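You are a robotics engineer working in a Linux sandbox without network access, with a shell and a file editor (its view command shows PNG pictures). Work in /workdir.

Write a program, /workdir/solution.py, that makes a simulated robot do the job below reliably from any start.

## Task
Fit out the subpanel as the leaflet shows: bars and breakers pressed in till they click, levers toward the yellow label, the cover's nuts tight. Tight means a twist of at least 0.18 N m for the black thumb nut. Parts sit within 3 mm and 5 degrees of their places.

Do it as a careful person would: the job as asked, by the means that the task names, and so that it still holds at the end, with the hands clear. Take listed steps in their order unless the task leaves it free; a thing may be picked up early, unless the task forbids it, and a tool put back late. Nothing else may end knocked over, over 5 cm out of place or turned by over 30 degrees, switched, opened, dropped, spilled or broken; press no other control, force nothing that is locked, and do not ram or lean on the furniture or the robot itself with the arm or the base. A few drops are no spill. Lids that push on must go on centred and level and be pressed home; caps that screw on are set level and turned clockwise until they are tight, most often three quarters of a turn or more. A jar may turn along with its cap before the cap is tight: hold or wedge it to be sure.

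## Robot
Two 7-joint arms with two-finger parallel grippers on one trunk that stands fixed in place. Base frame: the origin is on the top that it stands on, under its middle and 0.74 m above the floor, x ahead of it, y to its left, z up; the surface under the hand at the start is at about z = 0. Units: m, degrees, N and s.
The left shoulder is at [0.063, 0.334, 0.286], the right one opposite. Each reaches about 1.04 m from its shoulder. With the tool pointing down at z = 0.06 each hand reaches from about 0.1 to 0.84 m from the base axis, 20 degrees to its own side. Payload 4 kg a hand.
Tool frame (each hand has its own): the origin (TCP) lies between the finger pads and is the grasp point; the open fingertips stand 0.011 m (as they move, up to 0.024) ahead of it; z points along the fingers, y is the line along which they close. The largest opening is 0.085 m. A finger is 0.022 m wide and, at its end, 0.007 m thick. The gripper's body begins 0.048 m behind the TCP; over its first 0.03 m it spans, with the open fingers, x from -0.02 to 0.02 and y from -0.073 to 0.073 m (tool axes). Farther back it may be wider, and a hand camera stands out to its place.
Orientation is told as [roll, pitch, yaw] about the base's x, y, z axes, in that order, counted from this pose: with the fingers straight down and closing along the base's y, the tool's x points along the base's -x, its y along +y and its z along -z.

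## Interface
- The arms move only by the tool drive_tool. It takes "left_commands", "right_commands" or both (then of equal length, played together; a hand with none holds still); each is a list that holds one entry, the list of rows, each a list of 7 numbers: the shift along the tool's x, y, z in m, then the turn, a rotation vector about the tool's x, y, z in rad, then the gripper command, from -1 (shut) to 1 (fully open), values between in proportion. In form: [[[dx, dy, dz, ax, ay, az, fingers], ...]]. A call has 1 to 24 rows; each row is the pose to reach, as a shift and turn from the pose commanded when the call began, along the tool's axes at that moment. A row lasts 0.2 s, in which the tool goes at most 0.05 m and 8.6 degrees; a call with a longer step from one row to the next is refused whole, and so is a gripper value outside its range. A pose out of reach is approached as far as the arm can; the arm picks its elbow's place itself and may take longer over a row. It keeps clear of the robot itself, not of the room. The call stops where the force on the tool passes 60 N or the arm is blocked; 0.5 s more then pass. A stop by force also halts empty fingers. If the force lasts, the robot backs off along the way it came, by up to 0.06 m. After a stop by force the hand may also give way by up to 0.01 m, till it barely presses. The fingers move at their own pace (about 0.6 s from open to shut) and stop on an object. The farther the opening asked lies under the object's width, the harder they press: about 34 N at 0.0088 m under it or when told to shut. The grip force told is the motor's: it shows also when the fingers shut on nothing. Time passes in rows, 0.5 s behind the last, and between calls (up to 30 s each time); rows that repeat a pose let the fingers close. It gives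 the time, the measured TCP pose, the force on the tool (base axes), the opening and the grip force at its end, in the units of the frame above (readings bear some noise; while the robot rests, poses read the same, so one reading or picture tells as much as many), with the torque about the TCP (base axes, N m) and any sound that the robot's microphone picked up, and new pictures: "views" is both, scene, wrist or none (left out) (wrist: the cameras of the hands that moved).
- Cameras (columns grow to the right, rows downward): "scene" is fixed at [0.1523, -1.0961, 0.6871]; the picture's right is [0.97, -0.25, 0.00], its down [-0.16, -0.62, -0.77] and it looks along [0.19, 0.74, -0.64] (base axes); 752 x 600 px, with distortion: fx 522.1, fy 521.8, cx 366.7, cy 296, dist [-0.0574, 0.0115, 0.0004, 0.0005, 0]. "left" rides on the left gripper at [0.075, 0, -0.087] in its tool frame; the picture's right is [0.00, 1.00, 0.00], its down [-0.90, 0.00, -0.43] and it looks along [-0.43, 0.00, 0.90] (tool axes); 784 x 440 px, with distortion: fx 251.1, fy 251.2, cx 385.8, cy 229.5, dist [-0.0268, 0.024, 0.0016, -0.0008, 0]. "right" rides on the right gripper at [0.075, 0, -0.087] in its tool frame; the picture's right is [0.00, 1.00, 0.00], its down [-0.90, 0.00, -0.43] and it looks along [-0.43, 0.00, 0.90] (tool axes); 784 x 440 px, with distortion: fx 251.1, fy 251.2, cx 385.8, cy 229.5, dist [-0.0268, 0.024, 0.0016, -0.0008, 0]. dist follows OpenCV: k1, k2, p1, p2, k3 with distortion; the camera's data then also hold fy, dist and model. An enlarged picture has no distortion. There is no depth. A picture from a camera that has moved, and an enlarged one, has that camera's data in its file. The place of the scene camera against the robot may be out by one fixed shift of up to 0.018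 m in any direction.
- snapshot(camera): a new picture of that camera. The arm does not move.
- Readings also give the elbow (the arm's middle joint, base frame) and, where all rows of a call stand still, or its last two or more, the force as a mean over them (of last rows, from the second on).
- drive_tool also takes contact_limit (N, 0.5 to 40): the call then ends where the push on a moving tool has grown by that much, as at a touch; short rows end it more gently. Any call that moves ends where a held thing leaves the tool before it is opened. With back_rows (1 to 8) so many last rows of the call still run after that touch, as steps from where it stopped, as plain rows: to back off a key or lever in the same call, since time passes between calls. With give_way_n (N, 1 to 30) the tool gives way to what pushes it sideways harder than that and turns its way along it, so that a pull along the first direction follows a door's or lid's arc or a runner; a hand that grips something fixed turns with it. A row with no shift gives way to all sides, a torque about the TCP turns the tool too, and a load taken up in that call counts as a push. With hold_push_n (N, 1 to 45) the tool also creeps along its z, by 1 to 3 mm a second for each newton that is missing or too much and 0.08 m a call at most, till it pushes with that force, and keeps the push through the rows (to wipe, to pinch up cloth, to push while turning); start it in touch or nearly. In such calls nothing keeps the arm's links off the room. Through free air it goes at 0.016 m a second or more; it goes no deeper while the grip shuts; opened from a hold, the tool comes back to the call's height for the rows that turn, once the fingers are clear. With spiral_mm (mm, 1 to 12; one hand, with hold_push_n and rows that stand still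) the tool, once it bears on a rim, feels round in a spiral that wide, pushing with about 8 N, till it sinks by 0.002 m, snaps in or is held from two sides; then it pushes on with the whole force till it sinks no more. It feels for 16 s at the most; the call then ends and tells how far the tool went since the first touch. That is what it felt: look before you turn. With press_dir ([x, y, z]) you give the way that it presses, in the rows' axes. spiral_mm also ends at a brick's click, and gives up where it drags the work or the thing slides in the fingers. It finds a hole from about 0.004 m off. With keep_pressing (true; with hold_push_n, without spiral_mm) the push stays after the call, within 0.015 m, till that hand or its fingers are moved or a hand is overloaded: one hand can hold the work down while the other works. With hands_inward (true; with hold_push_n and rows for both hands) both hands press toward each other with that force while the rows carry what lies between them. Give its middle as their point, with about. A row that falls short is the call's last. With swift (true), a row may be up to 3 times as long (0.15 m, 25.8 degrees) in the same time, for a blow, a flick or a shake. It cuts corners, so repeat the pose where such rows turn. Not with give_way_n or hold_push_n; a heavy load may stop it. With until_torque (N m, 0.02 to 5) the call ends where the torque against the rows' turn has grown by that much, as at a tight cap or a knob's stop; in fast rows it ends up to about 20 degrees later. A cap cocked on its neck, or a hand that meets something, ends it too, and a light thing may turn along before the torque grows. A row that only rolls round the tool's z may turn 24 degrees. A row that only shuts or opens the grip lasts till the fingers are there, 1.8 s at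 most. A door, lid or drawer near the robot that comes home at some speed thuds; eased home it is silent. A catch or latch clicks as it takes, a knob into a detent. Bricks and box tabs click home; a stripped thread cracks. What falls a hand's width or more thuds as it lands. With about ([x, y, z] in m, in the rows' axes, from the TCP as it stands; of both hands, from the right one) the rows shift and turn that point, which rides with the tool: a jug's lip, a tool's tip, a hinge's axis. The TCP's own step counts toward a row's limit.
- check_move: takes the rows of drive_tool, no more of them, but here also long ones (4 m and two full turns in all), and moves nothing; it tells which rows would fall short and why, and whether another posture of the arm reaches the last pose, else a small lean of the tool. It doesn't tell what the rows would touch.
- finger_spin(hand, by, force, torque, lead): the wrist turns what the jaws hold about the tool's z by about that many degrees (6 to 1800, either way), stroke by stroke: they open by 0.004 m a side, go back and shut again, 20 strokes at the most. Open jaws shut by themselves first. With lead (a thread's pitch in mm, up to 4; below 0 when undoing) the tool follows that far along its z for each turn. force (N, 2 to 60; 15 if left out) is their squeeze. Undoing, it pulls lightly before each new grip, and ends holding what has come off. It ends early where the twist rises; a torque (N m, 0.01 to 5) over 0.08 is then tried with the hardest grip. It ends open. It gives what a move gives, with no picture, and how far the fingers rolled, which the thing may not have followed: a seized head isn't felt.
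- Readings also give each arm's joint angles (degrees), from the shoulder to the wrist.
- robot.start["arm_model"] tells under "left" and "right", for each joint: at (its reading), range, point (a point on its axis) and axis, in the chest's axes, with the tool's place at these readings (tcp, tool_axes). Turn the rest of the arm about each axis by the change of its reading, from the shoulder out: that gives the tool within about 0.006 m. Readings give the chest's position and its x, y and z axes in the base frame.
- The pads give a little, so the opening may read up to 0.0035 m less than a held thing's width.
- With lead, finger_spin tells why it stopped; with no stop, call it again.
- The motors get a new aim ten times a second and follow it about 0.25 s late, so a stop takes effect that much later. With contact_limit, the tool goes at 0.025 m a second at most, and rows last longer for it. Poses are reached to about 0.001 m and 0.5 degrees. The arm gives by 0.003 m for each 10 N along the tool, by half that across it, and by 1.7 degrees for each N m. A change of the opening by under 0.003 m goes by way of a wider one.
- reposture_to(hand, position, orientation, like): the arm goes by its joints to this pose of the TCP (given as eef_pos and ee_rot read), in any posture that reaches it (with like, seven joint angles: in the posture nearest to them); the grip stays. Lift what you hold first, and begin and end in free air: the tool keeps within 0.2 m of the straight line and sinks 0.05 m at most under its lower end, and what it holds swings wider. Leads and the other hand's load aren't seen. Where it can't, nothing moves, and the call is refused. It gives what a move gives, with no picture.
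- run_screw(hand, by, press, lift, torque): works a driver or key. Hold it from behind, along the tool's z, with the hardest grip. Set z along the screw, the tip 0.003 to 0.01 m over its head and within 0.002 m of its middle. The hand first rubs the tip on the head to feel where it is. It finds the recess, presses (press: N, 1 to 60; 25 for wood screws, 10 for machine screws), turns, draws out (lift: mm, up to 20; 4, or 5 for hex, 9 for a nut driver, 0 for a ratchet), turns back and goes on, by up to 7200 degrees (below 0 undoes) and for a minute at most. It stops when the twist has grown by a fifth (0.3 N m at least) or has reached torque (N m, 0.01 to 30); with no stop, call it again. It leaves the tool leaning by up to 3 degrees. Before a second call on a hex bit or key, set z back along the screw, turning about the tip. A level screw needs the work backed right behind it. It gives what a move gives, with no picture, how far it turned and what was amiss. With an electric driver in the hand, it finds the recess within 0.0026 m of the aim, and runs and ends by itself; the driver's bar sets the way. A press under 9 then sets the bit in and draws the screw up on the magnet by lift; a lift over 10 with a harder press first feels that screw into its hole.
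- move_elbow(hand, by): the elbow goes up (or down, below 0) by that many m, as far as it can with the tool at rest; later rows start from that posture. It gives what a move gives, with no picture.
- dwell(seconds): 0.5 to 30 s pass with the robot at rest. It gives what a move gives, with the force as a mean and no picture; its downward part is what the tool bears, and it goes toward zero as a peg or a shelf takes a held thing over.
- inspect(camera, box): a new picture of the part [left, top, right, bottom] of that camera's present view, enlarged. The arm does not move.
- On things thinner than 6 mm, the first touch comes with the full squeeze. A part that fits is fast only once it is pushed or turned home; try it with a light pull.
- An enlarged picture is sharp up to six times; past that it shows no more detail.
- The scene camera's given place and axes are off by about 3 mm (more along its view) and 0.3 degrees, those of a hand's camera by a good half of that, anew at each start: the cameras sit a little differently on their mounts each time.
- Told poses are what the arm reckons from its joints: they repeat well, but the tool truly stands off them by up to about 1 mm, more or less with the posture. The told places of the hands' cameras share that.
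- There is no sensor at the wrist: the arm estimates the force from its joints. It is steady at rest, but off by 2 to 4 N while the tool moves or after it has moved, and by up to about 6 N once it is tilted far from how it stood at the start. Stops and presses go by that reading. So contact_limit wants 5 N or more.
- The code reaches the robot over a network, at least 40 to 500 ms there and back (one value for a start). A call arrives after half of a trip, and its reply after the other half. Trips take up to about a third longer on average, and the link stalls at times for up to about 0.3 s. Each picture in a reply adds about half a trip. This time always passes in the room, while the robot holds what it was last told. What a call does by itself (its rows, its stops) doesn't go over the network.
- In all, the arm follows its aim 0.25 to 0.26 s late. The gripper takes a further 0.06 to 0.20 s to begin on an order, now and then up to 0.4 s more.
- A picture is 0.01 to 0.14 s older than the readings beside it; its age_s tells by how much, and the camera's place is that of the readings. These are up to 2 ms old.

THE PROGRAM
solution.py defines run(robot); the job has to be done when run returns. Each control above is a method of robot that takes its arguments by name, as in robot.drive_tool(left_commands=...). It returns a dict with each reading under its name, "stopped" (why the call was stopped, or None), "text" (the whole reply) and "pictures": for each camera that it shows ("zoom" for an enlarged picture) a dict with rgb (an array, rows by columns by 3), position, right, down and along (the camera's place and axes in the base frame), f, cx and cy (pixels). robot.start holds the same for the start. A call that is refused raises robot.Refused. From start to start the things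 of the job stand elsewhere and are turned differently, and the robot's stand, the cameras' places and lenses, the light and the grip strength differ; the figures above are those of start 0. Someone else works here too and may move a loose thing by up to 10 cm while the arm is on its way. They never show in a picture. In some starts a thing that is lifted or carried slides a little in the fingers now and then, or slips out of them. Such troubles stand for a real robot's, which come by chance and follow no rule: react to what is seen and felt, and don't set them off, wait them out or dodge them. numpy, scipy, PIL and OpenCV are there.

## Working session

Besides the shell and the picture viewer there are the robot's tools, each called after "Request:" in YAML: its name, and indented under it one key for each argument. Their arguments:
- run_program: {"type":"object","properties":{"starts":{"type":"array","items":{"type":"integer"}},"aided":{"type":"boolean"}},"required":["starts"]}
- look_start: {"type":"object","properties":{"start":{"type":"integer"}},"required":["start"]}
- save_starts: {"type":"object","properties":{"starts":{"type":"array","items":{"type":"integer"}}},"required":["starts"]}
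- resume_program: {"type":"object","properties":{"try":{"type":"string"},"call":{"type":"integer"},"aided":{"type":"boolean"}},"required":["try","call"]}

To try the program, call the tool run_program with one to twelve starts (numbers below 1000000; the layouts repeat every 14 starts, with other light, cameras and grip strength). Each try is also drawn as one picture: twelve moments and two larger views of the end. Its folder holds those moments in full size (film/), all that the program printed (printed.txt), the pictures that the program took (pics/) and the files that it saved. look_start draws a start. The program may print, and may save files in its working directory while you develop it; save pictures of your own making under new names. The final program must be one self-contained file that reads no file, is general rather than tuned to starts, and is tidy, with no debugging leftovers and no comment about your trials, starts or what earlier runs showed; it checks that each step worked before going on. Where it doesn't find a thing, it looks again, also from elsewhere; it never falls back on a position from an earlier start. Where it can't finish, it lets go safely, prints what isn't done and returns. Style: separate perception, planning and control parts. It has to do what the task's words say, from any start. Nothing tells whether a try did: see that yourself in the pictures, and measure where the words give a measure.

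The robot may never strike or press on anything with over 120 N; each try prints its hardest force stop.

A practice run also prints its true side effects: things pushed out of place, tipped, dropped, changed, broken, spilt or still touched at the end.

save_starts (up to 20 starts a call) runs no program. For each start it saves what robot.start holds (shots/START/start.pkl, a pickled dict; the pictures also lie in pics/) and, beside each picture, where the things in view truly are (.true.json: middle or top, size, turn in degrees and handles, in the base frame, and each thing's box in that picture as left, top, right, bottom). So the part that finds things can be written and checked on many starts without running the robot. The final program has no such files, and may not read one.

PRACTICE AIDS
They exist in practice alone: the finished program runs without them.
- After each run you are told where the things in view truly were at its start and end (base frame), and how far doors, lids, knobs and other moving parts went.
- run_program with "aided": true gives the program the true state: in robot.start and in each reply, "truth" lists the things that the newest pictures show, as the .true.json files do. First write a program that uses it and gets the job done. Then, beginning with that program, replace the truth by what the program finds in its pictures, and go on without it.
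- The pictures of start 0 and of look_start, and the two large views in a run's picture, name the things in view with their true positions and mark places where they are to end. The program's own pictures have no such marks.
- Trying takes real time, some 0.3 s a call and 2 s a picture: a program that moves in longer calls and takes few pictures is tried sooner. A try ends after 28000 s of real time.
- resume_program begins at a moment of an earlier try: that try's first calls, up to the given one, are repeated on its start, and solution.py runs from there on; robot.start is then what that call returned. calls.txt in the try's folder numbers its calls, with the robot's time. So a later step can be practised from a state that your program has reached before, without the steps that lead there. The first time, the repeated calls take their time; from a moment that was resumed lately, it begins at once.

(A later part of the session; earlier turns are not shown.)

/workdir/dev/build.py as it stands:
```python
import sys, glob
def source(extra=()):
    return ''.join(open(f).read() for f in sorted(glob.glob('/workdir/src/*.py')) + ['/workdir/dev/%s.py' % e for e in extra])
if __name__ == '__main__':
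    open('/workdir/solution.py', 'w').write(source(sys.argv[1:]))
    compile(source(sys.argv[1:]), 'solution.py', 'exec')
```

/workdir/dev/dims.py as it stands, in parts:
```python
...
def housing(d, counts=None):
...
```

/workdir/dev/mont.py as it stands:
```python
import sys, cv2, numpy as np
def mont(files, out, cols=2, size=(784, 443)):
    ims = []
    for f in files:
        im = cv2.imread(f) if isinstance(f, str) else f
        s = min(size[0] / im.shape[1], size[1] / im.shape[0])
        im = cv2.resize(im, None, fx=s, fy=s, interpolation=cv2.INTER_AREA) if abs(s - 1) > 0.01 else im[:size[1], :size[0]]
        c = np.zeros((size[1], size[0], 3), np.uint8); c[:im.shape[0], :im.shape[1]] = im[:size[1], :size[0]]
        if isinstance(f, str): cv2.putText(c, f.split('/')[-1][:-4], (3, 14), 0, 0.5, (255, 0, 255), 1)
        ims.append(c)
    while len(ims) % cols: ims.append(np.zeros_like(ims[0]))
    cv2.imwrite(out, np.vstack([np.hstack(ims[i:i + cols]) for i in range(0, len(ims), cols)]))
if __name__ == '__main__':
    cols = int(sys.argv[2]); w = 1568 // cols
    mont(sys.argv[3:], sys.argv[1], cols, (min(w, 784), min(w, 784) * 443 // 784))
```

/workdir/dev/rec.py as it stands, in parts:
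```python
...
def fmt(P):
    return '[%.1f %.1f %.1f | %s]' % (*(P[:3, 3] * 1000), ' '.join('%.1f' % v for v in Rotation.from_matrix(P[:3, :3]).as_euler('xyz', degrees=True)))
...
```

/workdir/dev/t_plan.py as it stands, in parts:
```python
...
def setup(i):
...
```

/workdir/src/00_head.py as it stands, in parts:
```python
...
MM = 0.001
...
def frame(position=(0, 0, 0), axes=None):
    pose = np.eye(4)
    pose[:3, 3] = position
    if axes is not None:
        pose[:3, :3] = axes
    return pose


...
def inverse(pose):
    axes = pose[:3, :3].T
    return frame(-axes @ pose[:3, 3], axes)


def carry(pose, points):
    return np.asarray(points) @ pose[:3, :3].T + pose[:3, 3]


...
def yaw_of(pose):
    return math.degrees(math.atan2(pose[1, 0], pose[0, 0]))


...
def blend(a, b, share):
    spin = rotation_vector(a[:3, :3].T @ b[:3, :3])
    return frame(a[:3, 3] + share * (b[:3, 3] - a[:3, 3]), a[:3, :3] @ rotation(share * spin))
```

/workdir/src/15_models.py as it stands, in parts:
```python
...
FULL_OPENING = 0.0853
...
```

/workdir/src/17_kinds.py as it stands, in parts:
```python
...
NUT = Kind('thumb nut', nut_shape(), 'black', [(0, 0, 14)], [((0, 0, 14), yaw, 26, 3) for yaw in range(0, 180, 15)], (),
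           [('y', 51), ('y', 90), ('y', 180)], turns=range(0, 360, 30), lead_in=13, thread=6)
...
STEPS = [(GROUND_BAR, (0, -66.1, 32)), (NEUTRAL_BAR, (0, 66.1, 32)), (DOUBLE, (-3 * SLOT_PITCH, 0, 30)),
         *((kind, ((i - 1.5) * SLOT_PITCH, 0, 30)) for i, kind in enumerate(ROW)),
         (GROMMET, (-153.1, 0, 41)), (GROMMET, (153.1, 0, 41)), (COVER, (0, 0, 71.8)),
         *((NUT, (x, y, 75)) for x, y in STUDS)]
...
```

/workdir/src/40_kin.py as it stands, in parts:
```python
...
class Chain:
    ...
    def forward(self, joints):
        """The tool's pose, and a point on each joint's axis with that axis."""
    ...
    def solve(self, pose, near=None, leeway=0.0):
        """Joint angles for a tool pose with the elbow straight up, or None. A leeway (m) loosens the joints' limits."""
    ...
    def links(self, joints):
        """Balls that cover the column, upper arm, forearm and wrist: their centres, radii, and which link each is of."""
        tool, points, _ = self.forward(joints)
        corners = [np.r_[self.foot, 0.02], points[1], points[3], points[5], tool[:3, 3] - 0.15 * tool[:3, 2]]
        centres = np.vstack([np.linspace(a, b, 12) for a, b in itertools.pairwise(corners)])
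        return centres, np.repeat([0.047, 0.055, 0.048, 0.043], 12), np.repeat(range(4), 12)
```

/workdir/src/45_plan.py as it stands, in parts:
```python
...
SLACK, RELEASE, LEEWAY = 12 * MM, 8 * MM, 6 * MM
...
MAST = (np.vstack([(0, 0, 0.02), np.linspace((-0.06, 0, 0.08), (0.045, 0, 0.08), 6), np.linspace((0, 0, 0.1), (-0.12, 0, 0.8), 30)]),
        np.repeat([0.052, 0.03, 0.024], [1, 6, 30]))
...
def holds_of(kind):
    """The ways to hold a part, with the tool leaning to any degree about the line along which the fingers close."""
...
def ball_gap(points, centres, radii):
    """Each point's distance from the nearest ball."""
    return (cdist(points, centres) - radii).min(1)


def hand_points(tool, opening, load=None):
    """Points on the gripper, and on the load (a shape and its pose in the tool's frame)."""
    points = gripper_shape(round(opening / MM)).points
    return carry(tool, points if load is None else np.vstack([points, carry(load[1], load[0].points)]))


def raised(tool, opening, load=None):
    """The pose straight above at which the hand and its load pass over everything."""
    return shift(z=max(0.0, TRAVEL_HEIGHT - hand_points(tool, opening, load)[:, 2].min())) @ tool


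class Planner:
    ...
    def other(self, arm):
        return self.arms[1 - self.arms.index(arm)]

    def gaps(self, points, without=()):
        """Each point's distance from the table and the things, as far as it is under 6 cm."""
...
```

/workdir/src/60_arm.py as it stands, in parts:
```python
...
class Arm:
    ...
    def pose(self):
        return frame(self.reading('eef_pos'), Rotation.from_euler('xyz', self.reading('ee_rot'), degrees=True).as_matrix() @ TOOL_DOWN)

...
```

```bash
cd /workdir; cat dev/mock.py dev/lib.py dev/rec.py dev/x9.py
```

```text
import sys; sys.path.insert(0, '/workdir/dev')
from lib import *
LEAF = {0:(0.672,-0.202,-86),1:(0.681,0.111,-90),2:(0.674,0.192,-86),3:(0.59,0.168,-89),4:(0.639,-0.199,-92),5:(0.628,0.198,-88),6:(0.689,0.152,-91),7:(0.659,0.124,-82),8:(0.682,0.103,-92),9:(0.681,0.172,-92),10:(0.666,-0.181,-92),11:(0.673,0.124,-86),12:(0.675,0.117,-90),13:(0.649,0.04,-88)}
SPAN = {0:(-0.87,0.38),10:(-0.87,0.38),4:(-0.81,0.44),3:(-0.41,0.84),5:(-0.41,0.84),13:(-0.56,0.68)}
class Refused(Exception): pass
class Mock:
    Refused = Refused
    def __init__(self, i, seed=0, trouble=0.0):
        self.rng = np.random.default_rng(seed); self.trouble = trouble
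        self.start = start(i); self.t = 0; self.n = 0; self.pics = 0; self.heard = None; self.issues = []
        self.housing, self.parts = true_things(i)
        if i == 5: self.parts.append(Thing(GROMMET.shape, standing(0.093, 0.249, 0, 30), GROMMET))
        if i == 10 and sum(p.kind is NUT for p in self.parts) < 2: self.parts.append(Thing(NUT.shape, standing(0.155, 0.088, 0, 0), NUT))
        x, y, yaw = LEAF[i]; p = leaflet_pose(0, 0, yaw); m = carry(p, LEAFLET.middle)
        self.leaflet = Thing(LEAFLET, leaflet_pose(x - m[0], y - m[1], yaw)); self.span = SPAN.get(i, (-0.46, 0.78))
        self.label = Thing(Shape([box('yellow', 100, (-97.4, -97.1), (33, 61))]), self.housing.pose)
        cover = [p for p in self.parts if p.kind is COVER][0]
        self.tray = Thing(Shape([box('board', 330, 250, (-4, -0.2))]), cover.pose.copy())
        self.chain = {s: Chain(self.start, s) for s in ('left', 'right')}
        self.q = {s: np.radians(self.start[s + '_joint angles']) for s in self.chain}
        self.tool = {s: self.chain[s].forward(self.q[s])[0] for s in self.chain}
        self.w = {s: FULL_OPENING for s in self.chain}; self.held = {s: None for s in self.chain}
        self.err = {s: self.rng.normal(size=6) * spreads(1.2, 1.2, 1.8, .15, .15, .15) for s in self.chain}
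        self.seated = []; self.done = {}
    def note(self, s):
        if s not in self.issues: self.issues.append(s); print('   !! t=%.0f' % self.t, s)
    def reply(self, stopped=None, **extra):
        r = dict(stopped=stopped, time_s=self.t, text='', **extra); self.n += 1
        if self.heard: r['heard'] = self.heard; self.heard = None
        for s, T in self.tool.items():
            r.update({s + '_eef_pos': T[:3, 3].round(4).tolist(), s + '_ee_rot': Rotation.from_matrix(T[:3, :3] @ TOOL_DOWN).as_euler('xyz', degrees=True).round(1).tolist(),
                      s + '_gripper_width': self.w[s], s + '_joint angles': np.degrees(self.q[s]).tolist(), s + '_force': [0, 0, 0], s + '_ft_torque': [0, 0, 0], s + '_finger_force': 0})
        return r
    def things(self): return [self.housing, self.leaflet, self.tray, *self.parts]
    def seat_of(self, part):
        for k, o in STEPS:
            d = inverse(self.housing.pose @ frame(np.array(o) * MM)) @ part.pose
            if k is part.kind and np.linalg.norm(d[:2, 3]) < 1.2 * MM and tilt_of(d) < 3 and min(yaw_gap(yaw_of(d), t) for t in k.turns) < (16 if k is NUT else 1.5): return d
    def touch(self, s):
        pts = hand_points(self.tool[s], self.w[s]); h = self.held[s]
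        def hit(pts, skip, depth):
            if pts[:, 2].min() < -depth: return 'table'
            for t in self.things():
                if t in skip or np.linalg.norm(t.middle - self.tool[s][:3, 3]) > t.shape.radius + 0.25: continue
                loc = carry(inverse(t.pose), pts); loc = loc[(np.abs(loc - t.shape.middle) < t.shape.size / 2).all(1)]
                if len(loc) and t.shape.gap(loc).min() < -depth: return t.kind.name if t.kind else 'housing' if t is self.housing else 'leaflet/tray'
        r = hit(pts, [h[0]] if h else [], 0.8 * MM)
        if r: return 'hand on ' + r
        if h:
            d = self.seat_of(h[0])
            if d is not None:
                if d[2, 3] < h[0].kind.thread + 1 * MM and h[0].kind.clicks and h[0] not in self.seated: self.heard = 'snap'; self.seated.append(h[0])
                return 'seat' if d[2, 3] < h[0].kind.thread else None
            r = hit(carry(h[0].pose, h[0].shape.points), [h[0]], 0.3 * MM)
            return r and 'part on ' + r
    def put(self, s, T):
        self.tool[s] = T
        if self.held[s]: self.held[s][0].pose = T @ self.held[s][1]
    def drop(self, s):
        part = self.held[s][0]; self.held[s] = None
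        if self.seat_of(part) is not None and self.seat_of(part)[2, 3] < 8 * MM: self.done[part] = self.t; return
        low = part.level
        if low > 0.008 or min(abs(tilt_of(part.pose) - tilt_of(r)) for r in part.kind.rests) > 8:
            self.note('dropped %s from %.3f' % (part.kind.name, low))
            for k in range(500):
                part.pose = standing(*(part.middle[:2] * (k == 0) + (k > 0) * self.tool[s][:2, 3] + self.rng.normal(size=2) * (0.02 + k * 0.0005)), 0, self.rng.uniform(0, 360)) @ part.kind.rests[self.rng.integers(len(part.kind.rests))]
                pts = carry(part.pose, part.shape.points)
                if 0.18 < part.middle[0] < 0.5 and all(t is part or t.shape.gap(carry(inverse(t.pose), pts)).min() > 0.01 for t in self.things()): break
            print('      lies at', fmt(part.pose))
    def fingers(self, s, w):
        if self.held[s]:
            if w > self.w[s] + 1 * MM: self.drop(s)
            else: return
        if w < self.w[s]:
            T = self.tool[s]
            for p in self.parts:
                g = np.stack(np.meshgrid(np.arange(-11, 11.1, 2), np.arange(-43, 43, 0.25), np.arange(-12, 0.1, 2), indexing='ij'), -1).reshape(-1, 3) * MM
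                if np.linalg.norm(p.middle - T[:3, 3]) > 0.1: continue
                g = g[np.abs(g[:, 1]) < self.w[s] / 2] + [0, 0, fingertip(min(self.w[s], 0.05)) - 0.7 * MM]
                y = g[p.shape.gap(carry(inverse(p.pose) @ T, g)) < 0, 1]
                if len(y) and y.max() - y.min() > w:
                    hold = shift(y=-(y.max() + y.min()) / 2) @ inverse(T) @ p.pose
                    self.held[s] = (p, hold); self.w[s] = y.max() - y.min(); self.put(s, T); return
        self.w[s] = w
    def drive_tool(self, views, left_commands=None, right_commands=None, contact_limit=None):
        s = 'left' if left_commands else 'right'; rows = (left_commands or right_commands)[0]; assert 1 <= len(rows) <= 24
        T0 = self.tool[s]; self.t += 0.8
        self.fingers(s, (rows[0][6] + 1) / 2 * FULL_OPENING)
        for r in rows:
            T = T0 @ frame(r[:3], rotation(r[3:6])); A = self.tool[s]
            if distance(A, T) > 0.05 or angle_between(A, T) > 8.6: raise Refused('step too long')
            self.t += max(0.2, distance(A, T) / 0.025 if contact_limit else 0)
            for u in np.linspace(0, 1, 2 + int(distance(A, T) / (0.0005 if contact_limit and distance(A, T) < 0.002 else 0.003)))[1:]:
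                B = self.tool[s]; self.put(s, blend(A, T, u)); c = self.touch(s) if self.tool[s][2, 3] <= B[2, 3] + 1e-5 and distance(A, T) > 1e-5 else None
                if c:
                    if c not in ('seat', 'part on table') or not contact_limit: self.note('%s (limit %s)' % (c, contact_limit))
                    self.put(s, B); return self.reply('force')
            q = self.chain[s].solve(T, self.q[s])
            if q is None: self.note('no ik in drive')
            else: self.q[s] = q
        return self.reply()
    def reposture_to(self, hand, position, orientation, like):
        a, b = self.q[hand], np.radians(like); self.t += travel([a, b]); slip = self.held[hand] and self.rng.random() < self.trouble and self.held[hand][0].kind is not COVER
        if self.held[hand] and self.rng.random() < self.trouble:
            p, h = self.held[hand]; tw = self.rng.normal(size=6) * spreads(2, 0, 2, 0, 3, 0); self.held[hand] = p, frame(tw[:3], rotation(tw[3:])) @ h; self.note('slid %s' % fmt(frame(tw[:3], rotation(tw[3:]))))
        for u in np.linspace(0, 1, 8):
            self.q[hand] = a + u * (b - a); self.put(hand, self.chain[hand].forward(self.q[hand])[0])
            c = self.touch(hand)
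            if c: self.note('reposture: ' + c)
            if slip and u > 0.1: self.drop(hand); self.w[hand] = 0; return self.reply('it left the tool')
        if not self.held[hand] and self.tool[hand][2, 3] < 0.2 and self.rng.random() < self.trouble:
            p = min(self.parts, key=lambda p: np.linalg.norm(p.middle - self.tool[hand][:3, 3]))
            old = p.pose
            for k in range(30 if p not in self.done and p.kind is not COVER else 0):
                p.pose = shift(*self.rng.uniform(-0.07, 0.07, 2)) @ old @ turn('z', self.rng.uniform(-40, 40) * (tilt_of(old) < 5)); pts = carry(p.pose, p.shape.points)
                if p.middle[0] > 0.14 and all(t is p or t.shape.gap(carry(inverse(t.pose), pts)).min() > 0.012 for t in self.things()): self.note('moved %s to %s' % (p.kind.name, fmt(p.pose))); break
                p.pose = old
        return self.reply()
    def finger_spin(self, hand, by, force, torque, lead):
        nut = min(self.parts, key=lambda p: np.linalg.norm(p.middle - self.tool[hand][:3, 3])); d = self.seat_of(nut)
        turns = min(by / 360, d[2, 3] / MM); self.t += 28 * turns + 5
        off = np.linalg.norm((nut.pose - self.tool[hand])[:2, 3])
        if off > 0.001: self.note('spin off centre %.1f' % (off / MM))
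        nut.pose = shift(z=-turns * MM) @ nut.pose; self.tool[hand] = shift(z=-turns * MM) @ self.tool[hand]
        return self.reply('the twist at the wrist rose to the torque asked for' if turns < by / 360 else None, **{'fingers rolled': turns * 360})
    def inspect(self, camera, box):
        self.pics += 1; self.t += 0.15
        z = 784 / (box[2] - box[0]); f = 251.1 * z; c = (np.array([385.8, 229.5]) - box[:2]) * z
        told = self.tool[camera] @ CAMERA_ON_TOOL; cam = nudged(told, self.err[camera], told)
        u, v = np.meshgrid(np.arange(784), np.arange(440)); rays = unit(np.stack([(u - c[0]) / f, (v - c[1]) / f, 1 + 0 * u], -1).reshape(-1, 3)) @ cam[:3, :3].T
        bodies = [(t.shape, t.pose) for t in self.things() + [self.label]] + [(gripper_shape(round(self.w[camera] / MM), camera=False), self.tool[camera])]
        eye = cam[:3, 3]
        def mat(r): return np.concatenate([cast(bodies, eye, r[k:k + 20000])[1] for k in range(0, len(r), 20000)])
        R = rays.reshape(440, 784, 3); m = mat(R[1::3, 1::3].reshape(-1, 3)).reshape(147, 261).astype(np.uint8)
        edge = cv2.morphologyEx(m, cv2.MORPH_GRADIENT, np.ones((3, 3), np.uint8)) > 0
        up = lambda a: np.pad(a.repeat(3, 0).repeat(3, 1), ((0, 0), (0, 1)), 'edge')[:440]
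        m, edge = up(m), up(edge); m[edge] = mat(R[edge])
        im = PALETTE[m.ravel()]; g = eye + rays * (eye[2] / np.maximum(-rays[:, 2], 1e-3))[:, None]
        im[(m.ravel() == TABLE) & ((g[:, 1] < self.span[0]) | (g[:, 1] > self.span[1]) | (g[:, 0] > 0.75))] = (90, 70, 55)
        im = cv2.GaussianBlur(im.reshape(440, 784, 3), (0, 0), 0.8) + self.rng.normal(size=(440, 784, 1)) * 2
        self.last = np.clip(im, 0, 255).astype(np.uint8)
        return self.reply(pictures={'zoom': dict(rgb=self.last, position=told[:3, 3], right=told[:3, 0], down=told[:3, 1], along=told[:3, 2], f=f, cx=c[0], cy=c[1])})
if __name__ == '__main__':
    _tr = Planner.transfer
    def tr(self, kind, seat):
        t0 = time.time(); t = _tr(self, kind, seat)
        print('  %4.0f' % m.t, kind.name, t and (t.arm.side, 'seat' if t.place is None else 'relay ' + fmt(t.place), 'hold %.0f cost %.0f' % (t.hold.cost, t.cost)), '%.1fs' % (time.time() - t0), flush=True)
        return t
    Planner.transfer = tr
    for a in sys.argv[2:]:
        t0 = time.time(); print('layout', a, flush=True); m = Mock(int(a) % 14, int(a), float(sys.argv[1])); run(m)
        print('== layout', a, 'done', len(m.done), 'sim %.0f calls %d pics %d real %.0f' % (m.t, m.n, m.pics, time.time() - t0), m.issues, flush=True)
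import sys, pickle, glob, json, time
sys.path.insert(0, '/workdir/dev')
from build import source
from mont import mont
exec(compile(source(), 'solution', 'exec'))
def loadp(f, fix=None):
    d = pickle.load(open(f, 'rb'))
    d['rgb'] = cv2.imdecode(d['jpg'], 1)[..., ::-1].copy()
    p = Picture(d, d['fix'] if fix is None else fix, d['tool'], d['width'])
    p.tool = d['tool']; p.side = d['side']; p.width = d['width']; p.name = f
    return p
def rundir(key): return sorted(glob.glob('/workdir/runs/*%s' % key))[-1] if not key[0].isdigit() else sorted(glob.glob('/workdir/runs/%s*' % key))[-1]
def P(key, n, fix=None): return loadp('%s/p%03d.pkl' % (rundir(key), n), fix)
def draw(pic, bodies=(), gamma=1.0, hand=False):
    im = (255 * (pic.rgb[..., ::-1] / 255.) ** gamma).astype(np.uint8).copy()
    for i, (shape, pose) in enumerate(bodies):
        o = Outline(pic, shape, pose, [b for j, b in enumerate(bodies) if j != i])
        for p in o.pixels: cv2.circle(im, tuple(np.round(p * 8).astype(int)), 8, (0, 255, 0), -1, cv2.LINE_AA, 3)
    if hand:
        u, v = np.meshgrid(np.arange(0, 784, 2), np.arange(0, im.shape[0], 2))
        m = np.isfinite(cast(pic.hand, pic.eye, pic.rays(np.stack([u, v], -1).reshape(-1, 2)))[0]).reshape(u.shape).astype(np.uint8)
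        for c in cv2.findContours(m, cv2.RETR_LIST, cv2.CHAIN_APPROX_NONE)[0]: cv2.polylines(im, [c * 2], True, (255, 0, 255))
    cv2.putText(im, pic.name.split('/')[-1][:-4], (3, 14), 0, 0.5, (255, 0, 255), 1)
    return im
def fmt(P):
    return '[%.1f %.1f %.1f | %s]' % (*(P[:3, 3] * 1000), ' '.join('%.2f' % v for v in Rotation.from_matrix(P[:3, :3]).as_euler('xyz', degrees=True)))
def truth(i):
    seen = {}
    for c in ['scene', 'left', 'right']:
        for t in json.load(open(f'/workdir/shots/{i % 14}/pics/000_{c}.true.json'))['things']:
            if 'size' in t: seen[(t['name'], tuple(t['centre']))] = t
    return list(seen.values())
def start(i): return pickle.load(open(f'/workdir/shots/{i % 14}/start.pkl', 'rb'))
def down(x, y, z, yaw): return standing(x, y, z, yaw) @ frame(axes=TOOL_DOWN)
def survey_pics(i, n=6): return [P(('014' if i < 7 else '015') + '_start%d' % (28 + i), k) for k in range(1, n + 1)]
NAMES = {'green double breaker': DOUBLE, 'red breaker': RED, 'yellow breaker': YELLOW, 'blue breaker': BLUE, 'white neutral bar': NEUTRAL_BAR,
         'green ground bar': GROUND_BAR, 'cable grommet': GROMMET, 'black thumb nut': NUT, 'subpanel cover': COVER}
EXTRA = {10: [('black thumb nut', (0.155, 0.088, 0.011), 174)]}
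def true_things(i):
    parts, housing = [], None
    for t in truth(i):
        x, y, z = t['centre']
        if t['name'] == 'subpanel housing': housing = Thing(HOUSING, standing(x, y, 0, t['yaw']))
        if t['name'] in NAMES:
            k = NAMES[t['name']]
            pose = standing(x, y, 0.004 if z - t['size'][2] / 2 > 0.0025 else 0, t['yaw'])
            if t.get('tilt', 0) > 30: pose = standing(x, y, 0.004 if t['tilt'] < 60 else 0, t['yaw']) @ k.rests[1 if t['tilt'] < 60 else 2]
            th = Thing(k.shape, pose, k); th.tilt = t.get('tilt', 0)
            if not any(distance(th.pose, o.pose) < 0.002 and o.kind is k for o in parts): parts.append(th)
    return housing, parts


import pickle, time
_n = [0]
_calls = [0]
_link = [None]
def fmt(P):
    return '[%.1f %.1f %.1f | %s]' % (*(P[:3, 3] * 1000), ' '.join('%.1f' % v for v in Rotation.from_matrix(P[:3, :3]).as_euler('xyz', degrees=True)))
def log(*a):
    print('%4.0f c%d' % (_link[0].readings['time_s'] if _link[0] else 0, _calls[0]), *a, flush=True)
_pic0 = Arm.picture
def _picture(self, corner, size):
    p = _pic0(self, corner, size)
    _n[0] += 1
    p.number = _n[0]
    with open('p%03d.pkl' % _n[0], 'wb') as f:
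        pickle.dump(dict(jpg=cv2.imencode('.webp', p.rgb[..., ::-1], [cv2.IMWRITE_WEBP_QUALITY, 96])[1], position=p.told[:3, 3], right=p.told[:3, 0], down=p.told[:3, 1], along=p.told[:3, 2], f=p.focal[0], cx=p.centre[0], cy=p.centre[1], fix=p.fix.copy(), tool=p.tool, width=self.width, side=self.side, time=self.link.readings['time_s'], state=_state()), f)
    return p
Arm.picture = _picture
_fitter = [None]
KINDS = dict(RED=RED, YELLOW=YELLOW, BLUE=BLUE, DOUBLE=DOUBLE, GROUND_BAR=GROUND_BAR, NEUTRAL_BAR=NEUTRAL_BAR, GROMMET=GROMMET, NUT=NUT, COVER=COVER)
def _kn(k): return [n for n, v in KINDS.items() if v is k][0]
def _state():
    f = _fitter[0]; t = f.table
    return dict(housing=t.housing and t.housing.pose.copy(), leaflet=t.leaflet.pose.copy(), parts=[(_kn(p.kind), p.pose.copy()) for p in t.parts], done=len(STEPS) - len(f.steps),
                held=f.held and (_kn(f.held.kind), f.held.pose.copy()), hold=f.hold and tuple(f.hold), span=t.span, label=f.label_known,
                fix=[(a.camera_fix.copy(), a.calibrated) for a in f.arms], arm=f.arm.side)
_init0 = Fitter.__init__
def _init(self, robot):
    _init0(self, robot); _fitter[0] = self; _link[0] = self.link
Fitter.__init__ = _init
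_call0 = Link.call
def _call(self, control, **a):
    try:
        r = _call0(self, control, **a)
    finally:
        _calls[0] += 1
    if r.get('stopped') or r.get('heard'):
        s = a.get('hand') or ('left' if 'left_commands' in a else 'right')
        log('    ', control, a.get('contact_limit', ''), 'stopped:', str(r.get('stopped'))[:70], '| heard:', r.get('heard'), '| F', r.get(s + '_force'), 'z %.1f' % (r[s + '_eef_pos'][2] / MM), 'w %.1f' % (r[s + '_gripper_width'] / MM), r.get('fingers rolled', ''))
    return r
Link.call = _call
def _wrap(owner, name, say):
    f0 = globals()[name] if owner is None else getattr(owner, name)
    def f(*a, **k):
        t0 = time.process_time()
        r = f0(*a, **k)
        s = say(r, *a, **k)
        if s: log(s, '(%.1fs)' % (time.process_time() - t0) if time.process_time() - t0 > 1 else '')
        return r
    if owner is None: globals()[name] = f
    else: setattr(owner, name, f)
_wrap(None, 'find_housing', lambda r, *a: 'housing %s %.2f' % (fmt(r.pose), r.score))
_wrap(None, 'find_leaflet', lambda r, *a: 'leaflet %s %.2f' % (fmt(r.pose), r.score))
_wrap(None, 'find_parts', lambda r, pics, *a: 'find p%d ' % pics[-1].number + ''.join('\n        %s %s %.2f' % (t.kind.name, fmt(t.pose), t.score) for t in r))
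_wrap(None, 'calibrate', lambda r, pics, *a: 'calib p%d %s %.2f fix %s %s' % (pics[-1].number, fmt(r.pose), r.score, (pics[0].fix[:3] / MM).round(1), np.degrees(pics[0].fix[3:]).round(2)))
_wrap(None, 'label_evidence', lambda r, *a: 'label %.2f' % r)
_wrap(None, 'refit_housing', lambda r, p, h, *a: '   housing p%d %s %.2f' % (p.number, fmt(inverse(h.pose) @ r.pose), r.score))
_wrap(None, 'refit_resting', lambda r, ps, part, *a: '   resting p%d %s d %s %.2f' % (ps[-1].number, fmt(r.pose), fmt(inverse(part.pose) @ r.pose), r.score))
_wrap(None, 'refit_held', lambda r, p, shape, hold, *a: '   held p%d %s %.2f' % (p.number, fmt(r.pose @ inverse(hold)), r.score))
_wrap(Planner, 'transfer', lambda t, self, kind, seat: '== %s %s' % (kind.name, t and (t.arm.side, fmt(t.part.pose), 'seat' if t.place is None else 'relay ' + fmt(t.place), 'hold %.0f cost %.0f' % (t.hold.cost, t.cost))))
_wrap(Fitter, 'press', lambda r, self, seat: '   press %s at %s' % (r, fmt(inverse(self.table.housing.pose @ seat) @ self.arm.pose @ self.hold.pose)))
_wrap(Fitter, 'pick', lambda r, self, part, hold: '   picked w %.1f (%.1f) off %s' % (self.arm.width / MM, hold.width / MM, fmt(self.hold.pose @ inverse(hold.pose))))
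_wrap(Fitter, 'seen_in_seat', lambda r, self, *a: '   in seat p%d %s' % (_n[0], r is not None and fmt(r)))
_adv0 = Fitter.advance
def _advance(self, *a):
    with open('state%04d.pkl' % _calls[0], 'wb') as f: pickle.dump(dict(_state(), room=self.table.room, n=_n[0], start={k: v for k, v in self.link.robot.start.items() if k != 'pictures'}), f)
    return _adv0(self, *a)
Fitter.advance = _advance

def jl(arm): return '%s %s F%s T%s w%.1f g%.0f el %s' % (fmt(arm.pose), np.degrees(arm.joints).round(), arm.reading('force'), arm.reading('ft_torque'), arm.width/MM, arm.reading('finger_force'), arm.reading('elbow'))
def resumed(robot, n):
    s0 = pickle.load(open('/workdir/shots/%d/start.pkl' % n, 'rb'))
    cur = dict(robot.start); robot.start = {**s0, **{k: v for k, v in cur.items() if k != 'pictures'}}
def run(robot):
    resumed(robot, 3)
    f=Fitter(robot); arm=f.arms[0]
    st=pickle.load(open('/workdir/runs/018_start3/p013.pkl','rb'))['state']
    arm.camera_fix[:]=st['fix'][0][0]; f.table.housing=Thing(HOUSING,st['housing'])
    seat=shift(-.1342,-.074,.074)
    arm.opening=0.036
    mid=arm.pose; arm.settle(mid); log(jl(arm))
    def rows(pairs):
        out=[]
        for p,w in pairs:
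            arm.opening=w; out+=arm.rows([p])['left_commands'][0]
        return {'left_commands':[out]}
    arm.follow([mid@turn('z',-23.5*k) for k in (1,2,3,4)]); log(jl(arm))
    for k in range(15):
        a=arm.aim=shift(z=-0.52*MM*k)@mid@turn('z',-94)
        fw=[a@turn('z',23.5*i) for i in range(9)]
        arm.aim=fw[0] if k==0 else last
        pairs=[(fw[0],0.036)]+[(p,0.021) for p in fw]+[(fw[-1],0.021)]+[(p,0.036) for p in fw[::-1]]
        if k%3==2:
            arm.command('drive_tool',fw[-1],views='none',**rows(pairs[:11])); log('  mid',jl(arm)); pairs=pairs[11:]
        arm.command('drive_tool',fw[0],views='none',**rows(pairs),**({'contact_limit':10} if k%3==1 else {})); last=arm.aim
        log(k,jl(arm))
    arm.follow([arm.aim@turn('z',23.5*k) for k in (1,2,3,4)]); log(jl(arm))
    arm.spin(720,0.3); log(jl(arm))
    f.seen_in_seat(NUT,seat)
```

```bash
cd /workdir; python3 dev/build.py rec; cd dev; (OMP_NUM_THREADS=1 python3 -W ignore t_plan.py 2 > /tmp/p2.txt 2>&1 &) ; OMP_NUM_THREADS=1 python3 -W ignore t_plan.py 4; sleep 3; cat /tmp/p2.txt
```

```text
[644, 644, 1004, 1028, 1028, 1028, 632, 192, 2736] 4.22839093208313
4 white bar [269.0 -397.0 0.0 | 0.00 0.00 -170.00] foot 215 ('right', 'lean 8', np.float64(1.5), '[356.0 -396.0 0.0 | 0.00 0.00 180.00]', 29) 1.2s
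4 yellow breaker [113.0 -47.0 0.0 | 0.00 0.00 32.00] foot 291 None 3.9s
4 grommet [88.0 218.0 0.0 | 0.00 0.00 24.00] foot 119 None 7.2s
4 thumb nut [487.0 -21.0 0.0 | 0.00 0.00 -38.00] foot 527 None 9.8s
== 4 RrRRRRRLL-R-RR-
[644, 644, 1004, 1028, 1028, 1028, 632, 192, 2736] 4.1837053298950195
2 green breaker [152.0 417.0 0.0 | 0.00 0.00 169.00] foot 122 ('left', 'lean 30', np.float64(7.0), '[401.0 -1.0 0.0 | 0.00 0.00 180.00]', 32) 1.1s
2 grommet [160.0 658.0 0.0 | 0.00 0.00 -124.00] foot 338 ('left', 'lean 8', np.float64(1.5), '[113.0 80.0 0.0 | 0.00 0.00 0.00]', 47) 0.8s
2 thumb nut [384.9 336.9 13.1 | 16.00 90.00 0.00] foot 322 None 1.3s
== 2 LLlLLLLLLLLlRLL-
```

View /workdir/shots/4/pics/000_scene.png

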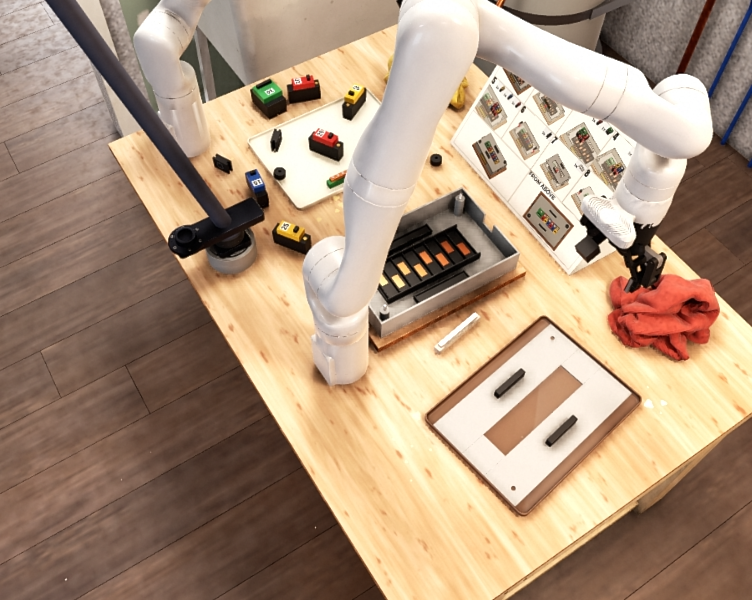

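View /workdir/shots/2/pics/000_scene.png

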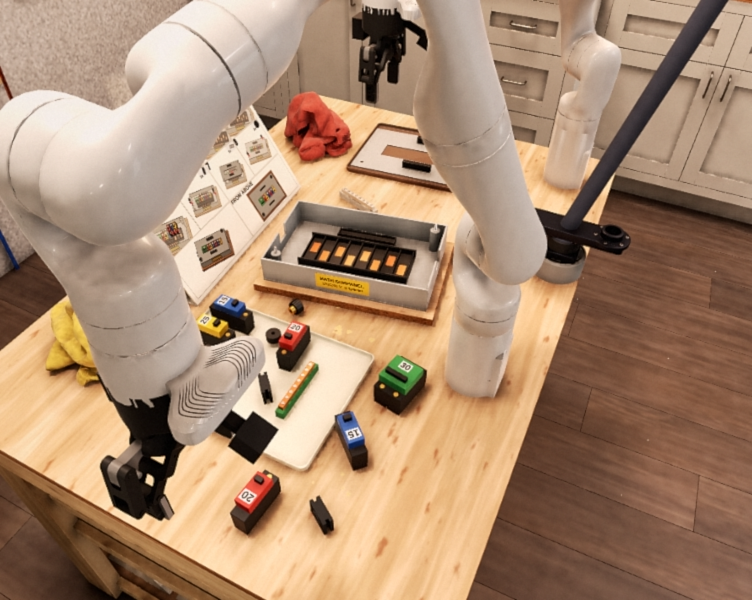

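```bash
cd /workdir/dev; cat > /tmp/d4.py <<'E'
import sys; sys.path.insert(0,'/workdir/dev')
from t_plan import *
m,f=setup(4); pl=f.planner
def why(arm,pose,hold,part,opening):
    tool, load, without = pose @ inverse(hold.pose), (part.shape, hold.pose), [part]
    points = hand_points(tool, min(opening, FULL_OPENING))
    wrist = tool[:3,3]-0.31*tool[:3,2]-arm.chain.points[1]
    j=arm.chain.solve(tool,leeway=0.1)
    s='d %.3f gap %.1f '%(np.linalg.norm(wrist), pl.gaps(points,without).min()/MM)
    if j is None: return s+'noik'
    top=raised(tool,opening,load)
    for share in (0,1):
        t=blend(tool,top,share); j=arm.chain.solve(t,j,0.1)
        if j is None: return s+'noik top'
        pts=hand_points(t,opening,load)
        centres, radii, link = arm.chain.links(j)
        o=pl.other(arm).chain; oj=pl.parking[pl.other(arm)]
        hand = carry(o.forward(oj)[0], [(0, 0, -0.02), (0, 0, -0.09), (0.06, 0, -0.12)])
        balls = [np.concatenate(v) for v in zip(o.links(oj), (hand, np.full(3, 0.075)), MAST)]
        mv=link>0
        s+=' | %s lim %.0f hand-other %.0f hand-own %.0f links-other %.0f links-things %.0f'%(np.degrees(j).round(), np.degrees(np.minimum(j-arm.chain.low,arm.chain.high-j)).min(), (ball_gap(pts[::3],*balls).min()-.015)/MM,(ball_gap(pts[::3],centres[link<2],radii[link<2]).min()-.012)/MM,((ball_gap(centres[mv],*balls)-radii[mv]).min()-.015)/MM,((pl.gaps(centres[mv],without)-radii[mv]).min()+.01)/MM)
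    return s
print(f.arms[0].chain.foot, f.arms[1].chain.foot, np.degrees(f.arms[0].chain.low).round(), np.degrees(f.arms[0].chain.high).round())
for n in (8,10,13):
    kind,off=STEPS[n]; seat=f.table.housing.pose@frame(np.array(off)*MM); print(kind.name, fmt(seat))
    part=[p for p in f.table.parts if p.kind is kind][0]
    for arm in f.arms:
        for hold in [h for h in holds_of(kind) if h.cost==0][::3 if kind is NUT else 1]:
            print('  ',arm.side, '%.0f'%yaw_of(seat@inverse(hold.pose)), why(arm,seat,hold,part,hold.width+RELEASE))
E
OMP_NUM_THREADS=1 python3 -W ignore /tmp/d4.py
```

```text
[0.060032 0.329976] [ 0.059768 -0.330024] [-169. -120. -169.   10. -169. -111. -169.] [169. 120. 169. 144. 169. 111. 169.]
yellow breaker [208.2 -239.9 30.0 | 0.00 0.00 178.00]
   left -2 d 0.602 gap 34.7  | [ 75.  49.   0.  71.   0.  59. -73.] lim 52 hand-other 62 hand-own 318 links-other 65 links-things 15 | [ 75.  43.   0.  64.   0.  73. -73.] lim 38 hand-other 56 hand-own 290 links-other 68 links-things 15
   left 178 d 0.602 gap 34.7  | [ 75.  49.   0.  71.   0.  59. 107.] lim 52 hand-other 20 hand-own 296 links-other 65 links-things 15 | [ 75.  43.   0.  64.   0.  73. 107.] lim 38 hand-other 18 hand-own 266 links-other 68 links-things 15
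   right -2 d 0.212 gap 34.7  | [ 31.  10.   0. 151.   0.  18. -33.] lim -7 hand-other 192 hand-own 62 links-other 244 links-things 15 | [ 31. -10.   0. 139.   0.  51. -33.] lim 5 hand-other 215 hand-own 55 links-other 253 links-things 15
   right 178 d 0.212 gap 34.7  | [ 31.  10.   0. 151.   0.  18. 147.] lim -7 hand-other 194 hand-own 18 links-other 244 links-things 15 | [ 31. -10.   0. 139.   0.  51. 147.] lim 5 hand-other 214 hand-own 21 links-other 253 links-things 15
grommet [144.0 -237.7 41.0 | 0.00 0.00 178.00]
   left 88 d 0.586 gap 10.5  | [  81.   48.    0.   76.    0.   56. -169.] lim -0 hand-other 18 hand-own 285 links-other 17 links-things 15 | [  81.   42.    0.   70.    0.   68. -169.] lim -0 hand-other 14 hand-own 260 links-other 19 links-things 15
   left -92 d 0.586 gap 10.5  | [81. 48.  0. 76.  0. 56. 11.] lim 55 hand-other -21 hand-own 324 links-other 17 links-things 15 | [81. 42.  0. 70.  0. 68. 11.] lim 43 hand-other -27 hand-own 301 links-other 19 links-things 15
   right 88 d 0.167 gap 10.5 noik
   right -92 d 0.167 gap 10.5 noik
thumb nut [160.3 -312.3 75.0 | 0.00 0.00 178.00]
   left -2 d 0.666 gap 14.0  | [ 81.  57.   0.  52.   0.  72. -79.] lim 39 hand-other -13 hand-own 288 links-other -10 links-things 15 | [ 81.  54.   0.  46.  -0.  79. -79.] lim 32 hand-other -19 hand-own 270 links-other -11 links-things 15
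   left -167 d 0.666 gap 14.0  | [81. 57.  0. 52.  0. 72. 86.] lim 39 hand-other -49 hand-own 282 links-other -10 links-things 15 | [81. 54.  0. 46. -0. 79. 86.] lim 32 hand-other -55 hand-own 264 links-other -11 links-things 15
   left 43 d 0.666 gap 14.0  | [  81.   57.    0.   52.    0.   72. -124.] lim 39 hand-other -8 hand-own 256 links-other -10 links-things 15 | [  81.   54.    0.   46.   -0.   79. -124.] lim 32 hand-other -11 hand-own 235 links-other -11 links-things 15
   left -122 d 0.666 gap 14.0  | [81. 57.  0. 52.  0. 72. 41.] lim 39 hand-other -38 hand-own 293 links-other -10 links-things 15 | [81. 54.  0. 46. -0. 79. 41.] lim 32 hand-other -42 hand-own 274 links-other -11 links-things 15
   left 88 d 0.666 gap 14.0  | [  81.   57.    0.   52.    0.   72. -169.] lim -0 hand-other -20 hand-own 253 links-other -9 links-things 15 | [  81.   54.    0.   46.   -0.   79. -169.] lim -0 hand-other -18 hand-own 232 links-other -11 links-things 15
   left -77 d 0.666 gap 14.0  | [81. 57.  0. 52.  0. 72. -4.] lim 39 hand-other -20 hand-own 293 links-other -10 links-things 15 | [81. 54.  0. 46. -0. 79. -4.] lim 32 hand-other -19 hand-own 275 links-other -11 links-things 15
   left 133 d 0.666 gap 14.0  | [ 81.  57.   0.  52.   0.  72. 146.] lim 23 hand-other -26 hand-own 248 links-other -9 links-things 15 | [ 81.  54.   0.  46.  -0.  79. 146.] lim 23 hand-other -27 hand-own 227 links-other -11 links-things 15
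   left -32 d 0.666 gap 14.0  | [ 81.  57.   0.  52.   0.  72. -49.] lim 39 hand-other -1 hand-own 293 links-other -10 links-things 15 | [ 81.  54.   0.  46.  -0.  79. -49.] lim 32 hand-other -5 hand-own 275 links-other -11 links-things 15
   right -2 d 0.170 gap 14.0 noik
   right -167 d 0.170 gap 14.0 noik
   right 43 d 0.170 gap 14.0 noik
   right -122 d 0.170 gap 14.0 noik
   right 88 d 0.170 gap 14.0 noik
   right -77 d 0.170 gap 14.0 noik
   right 133 d 0.170 gap 14.0 noik
   right -32 d 0.170 gap 14.0 noik
```

```bash
cd /workdir; cut -c1-260 runs/019_start3/printed.txt | head -60; tail -30 runs/019_start3/calls.txt | cut -c1-200; cat dev/x8.py | head -50
```

```text
 121 c1 [274.3 355.5 164.7 | -179.7 0.3 14.4] [-15.   1.  -8. 137.   1.  43.  -8.] F[-0.3 -1.7 -0.1] T[0.27 0.01 0.  ] w35.9 g0 el [0.0649 0.3369 0.707 ]
 124 c2 [274.4 355.8 164.4 | -179.6 -0.2 108.6] [ -12.    1.   -5.  137.    0.   43. -102.] F[-1.6 -1.6 -1.3] T[ 0.21 -0.19  0.12] w35.9 g0 el [0.0661 0.3369 0.7068]
 132 c3 0 [274.1 355.6 164.5 | -179.6 -0.1 108.7] [ -10.    1.   -3.  137.    0.   43. -102.] F[-1.1 -1.8 -0.6] T[ 0.26 -0.13  0.1 ] w35.9 g0 el [0.0658 0.3361 0.7071]
 141 c4 1 [274.2 355.6 164.1 | -179.6 0.0 108.6] [  -8.    1.   -1.  137.    0.   43. -101.] F[-1.6 -1.1  0.2] T[ 0.22 -0.15  0.16] w35.9 g0 el [0.0658 0.3361 0.7071]
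 146 c5   mid [274.6 355.1 163.9 | 179.5 0.2 -79.6] [-11.   1.  -4. 137.   0.  43.  86.] F[-0.1 -0.4  0.7] T[-0.02  0.06  0.  ] w20.8 g0 el [0.0679 0.3371 0.7068]
 150 c6 2 [274.6 355.4 164.0 | -179.5 -0.1 108.6] [  -6.    1.    1.  137.    0.   43. -102.] F[-0.7  0.2  0. ] T[ 0.02 -0.13 -0.04] w35.9 g0 el [0.0678 0.3359 0.707 ]
 159 c7 3 [274.6 355.7 163.0 | -179.5 -0.1 108.6] [  -5.    1.    2.  137.    0.   42. -102.] F[-0.6 -1.5  0. ] T[ 0.25 -0.16  0.03] w35.9 g0 el [0.0678 0.3359 0.707 ]
 168 c8 4 [274.9 355.6 162.5 | -179.3 -0.4 108.5] [  -4.    1.    3.  137.    0.   42. -102.] F[-1.5 -1.2  0.4] T[ 0.13 -0.23  0.02] w35.9 g0 el [0.07   0.3359 0.7061]
 173 c9   mid [274.4 355.1 162.0 | 179.4 0.2 -79.7] [ -8.   2.  -2. 137.   0.  42.  86.] F[-2.7  0.8  0.7] T[-0.01 -0.24 -0.02] w21.3 g0 el [0.07   0.3371 0.7062]
 177 c10 5 [274.6 355.5 162.2 | -179.6 -0.3 108.8] [  -4.    1.    3.  137.    0.   42. -102.] F[ 1.7  0.3 -1.2] T[0.01 0.18 0.13] w35.9 g0 el [0.0691 0.3361 0.7059]
 186 c11 6 [274.2 355.6 162.2 | -179.5 -0.3 108.7] [  -4.    1.    4.  137.    0.   42. -102.] F[-2.3 -1.3 -1.3] T[ 0.29 -0.21 -0.07] w35.9 g0 el [0.0691 0.3361 0.7059]
 194 c12 7 [274.2 355.9 161.0 | -179.7 -0.2 108.4] [ -27.    2.  -21.  137.    1.   42. -103.] F[-0.5 -0.3 -1.2] T[ 0.05  0.01 -0.02] w35.9 g0 el [0.0691 0.341  0.706 ]
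 198 c13   mid [274.6 355.8 161.0 | 179.6 0.3 -79.5] [ -74.   39. -100.  136.   44.   62.   26.] F[0.  0.3 0.5] T[-0.08  0.04  0.06] w21.3 g0 el [0.1181 0.5819 0.618 ]
 202 c14 8 [274.3 355.7 161.2 | -179.4 -0.1 108.6] [ -37.    3.  -31.  136.    2.   42. -104.] F[-0.8 -0.8  0.7] T[ 0.12 -0.01  0.08] w35.9 g0 el [0.07   0.3451 0.706 ]
 208 c15 9 [274.3 355.5 159.7 | -179.7 -0.1 108.7] [ -47.    3.  -41.  136.    4.   41. -105.] F[-0.9 -1.  -1.3] T[ 0.13 -0.09 -0.03] w35.9 g0 el [0.0691 0.3499 0.7061]
 215 c16 10 [274.5 355.6 159.9 | -179.6 -0.3 108.7] [ -39.    3.  -32.  136.    3.   42. -105.] F[-1.4  0.1  0.3] T[-0.02 -0.17  0.06] w35.9 g0 el [0.0702 0.3461 0.7058]
 219 c17   mid [274.8 355.5 159.3 | 179.6 0.1 -79.6] [ -73.   42. -102.  136.   47.   65.   22.] F[ 1.  -1.2 -0.2] T[0.25 0.25 0.01] w21.3 g0 el [0.1299 0.6    0.601 ]
 222 c18 11 [274.6 355.5 159.4 | -179.5 -0.2 108.6] [ -42.    3.  -36.  136.    3.   42. -105.] F[-0.8 -0.6  0.5] T[ 0.25 -0.1  -0.05] w35.9 g0 el [0.071  0.3487 0.706 ]
 229 c19 12 [274.7 356.2 158.8 | -179.5 -0.2 108.6] [ -37.    3.  -31.  136.    3.   41. -104.] F[-1.4 -0.4  1.9] T[ 0.1  -0.12  0.06] w35.9 g0 el [0.0721 0.3469 0.706 ]
 236 c20 13 [274.6 355.8 158.3 | -179.6 -0.1 108.8] [ -40.    3.  -34.  137.    3.   41. -105.] F[-1.2  0.8 -0.3] T[-0.17 -0.27  0.05] w35.9 g0 el [0.072  0.349  0.7062]
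 240 c21   mid [274.4 356.0 157.3 | 179.3 0.2 -79.5] [ -73.   42. -101.  136.   46.   64.   22.] F[ 0.6 -1.  -0.3] T[ 0.15 -0.03  0.18] w21.3 g0 el [0.1299 0.5959 0.6041]
 243 c22 14 [274.3 355.7 157.7 | -179.5 0.0 108.6] [ -37.    3.  -31.  137.    2.   41. -104.] F[ 0.7 -0.3  1.4] T[ 0.07  0.14 -0.02] w35.9 g0 el [0.072 0.347 0.706]
 245 c23 [275.2 355.4 157.5 | -179.6 0.4 14.2] [-77.  19. -84. 136.  27.  46. -40.] F[ 0.9 -1.9 -0.2] T[0.28 0.04 0.08] w35.9 g0 el [0.0779 0.459  0.6859]
 248 c24      finger_spin  stopped: the jaws are shut, and hold nothing | heard: None | F [-0.2, -2.8, -0.3] z 157.4 w 0.0 0.0
 248 c24 [274.5 356.1 157.4 | -179.6 0.5 14.7] [-77.  19. -84. 136.  27.  46. -40.] F[-0.2 -2.8 -0.3] T[0.45 0.   0.  ] w0.0 g22 el [0.0771 0.458  0.6861]
 248 c25    housing p1 [-0.4 -0.4 0.1 | -0.0 0.0 0.0] 0.83 
 248 c25    in seat p1 [-0.0 -0.0 5.6 | -0.0 0.0 -0.0] 
60 116.9 s reposture_to
61 117.7 s drive_tool
62 117.8 s inspect
63 119.0 s drive_tool
64 120.0 s drive_tool
65 121.3 s drive_tool
66 123.5 s drive_tool
67 132.2 s drive_tool
68 141.0 s drive_tool
69 145.7 s drive_tool
70 150.3 s drive_tool
71 159.4 s drive_tool
72 168.1 s drive_tool
73 172.9 s drive_tool
74 177.2 s drive_tool
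75 185.7 s drive_tool
76 194.4 s drive_tool
77 198.3 s drive_tool
78 201.7 s drive_tool
79 208.3 s drive_tool
80 215.2 s drive_tool
81 218.9 s drive_tool
82 222.3 s drive_tool
83 229.4 s drive_tool
84 236.0 s drive_tool
85 239.8 s drive_tool
86 243.2 s drive_tool
87 245.2 s drive_tool
88 247.6 s finger_spin
89 247.7 s inspect

def probe(arm, *targets, n=8):
    poses=[]; a=arm.aim
    for t in targets:
        poses+=[blend(a,t,(i+1)/n) for i in range(n)]; a=t
    r=arm.link.robot.check_move(**arm.rows(poses))
    print('probe', arm.side, [fmt(t) for t in targets], '\n   ', r['text'][:700].replace('\n',' ; '))
def jl(arm): return '%s %s F%s T%s w%.1f g%.0f el %s' % (fmt(arm.pose), np.degrees(arm.joints).round(), arm.reading('force'), arm.reading('ft_torque'), arm.width/MM, arm.reading('finger_force'), arm.reading('elbow'))
def run(robot):
    f=Fitter(robot); L,R=f.arms
    f.steps=[(NUT,(*STUDS[0],74))]
    f.survey()
    f.take_over(R)
    for yaw in (90,-90):
        f.go(R,R.chain.solve(pointing_down(0.25,0.15,0.2,yaw)))
        probe(R,pointing_down(0.17,0.15,0.08,yaw),pointing_down(0.01,0.15,0.08,yaw))
        probe(R,pointing_down(0.17,0.0,0.08,yaw),pointing_down(0.01,0.0,0.08,yaw))
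        probe(R,pointing_down(0.24,0.33,0.08,yaw),pointing_down(0.08,0.33,0.08,yaw))
        probe(R,pointing_down(0.36,-0.33,0.08,yaw),pointing_down(0.2,-0.33,0.08,yaw))
    def tighten(self, seat):
        arm, housing = self.arm, self.table.housing
        grip = NUT.grips[0]
        over_nut, height = grip.centre[2] - grip.bite + fingertip(grip.width), NUT.thread
        log(jl(arm))
        def roll(deg, **o):
            n=math.ceil(abs(deg)/23.5); arm.follow([arm.aim@turn('z',deg*(i+1)/n) for i in range(n)],**o)
        sgn=np.sign(arm.chain.forward(arm.joints)[2][6] @ arm.pose[:3, 2]); print('sign',sgn)
        arm.set_fingers(0.036)
        yaw = yaw_of(arm.pose @ frame(axes=TOOL_DOWN))
        arm.settle(pointing_down(*carry(housing.pose @ seat, (0, 0, height + over_nut)), yaw))
        roll(-120-sgn*math.degrees(arm.joints[6])); log('back',jl(arm))
        for k in range(16):
            arm.set_fingers(0.021); log('shut',jl(arm))
            a=arm.aim
            roll(240,until_torque=0.1); log('fwd ',jl(arm))
            if arm.stopped: break
            arm.set_fingers(0.035)
            roll(-240); log('back',jl(arm))
            arm.aim=a; arm.follow([shift(z=-0.67*MM)@a])
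        arm.set_fingers(0.036)
        arm.spin(360,0.3); log(jl(arm))
        self.seen_in_seat(NUT,seat)
    Fitter.tighten=tighten
    f.do_step()
```

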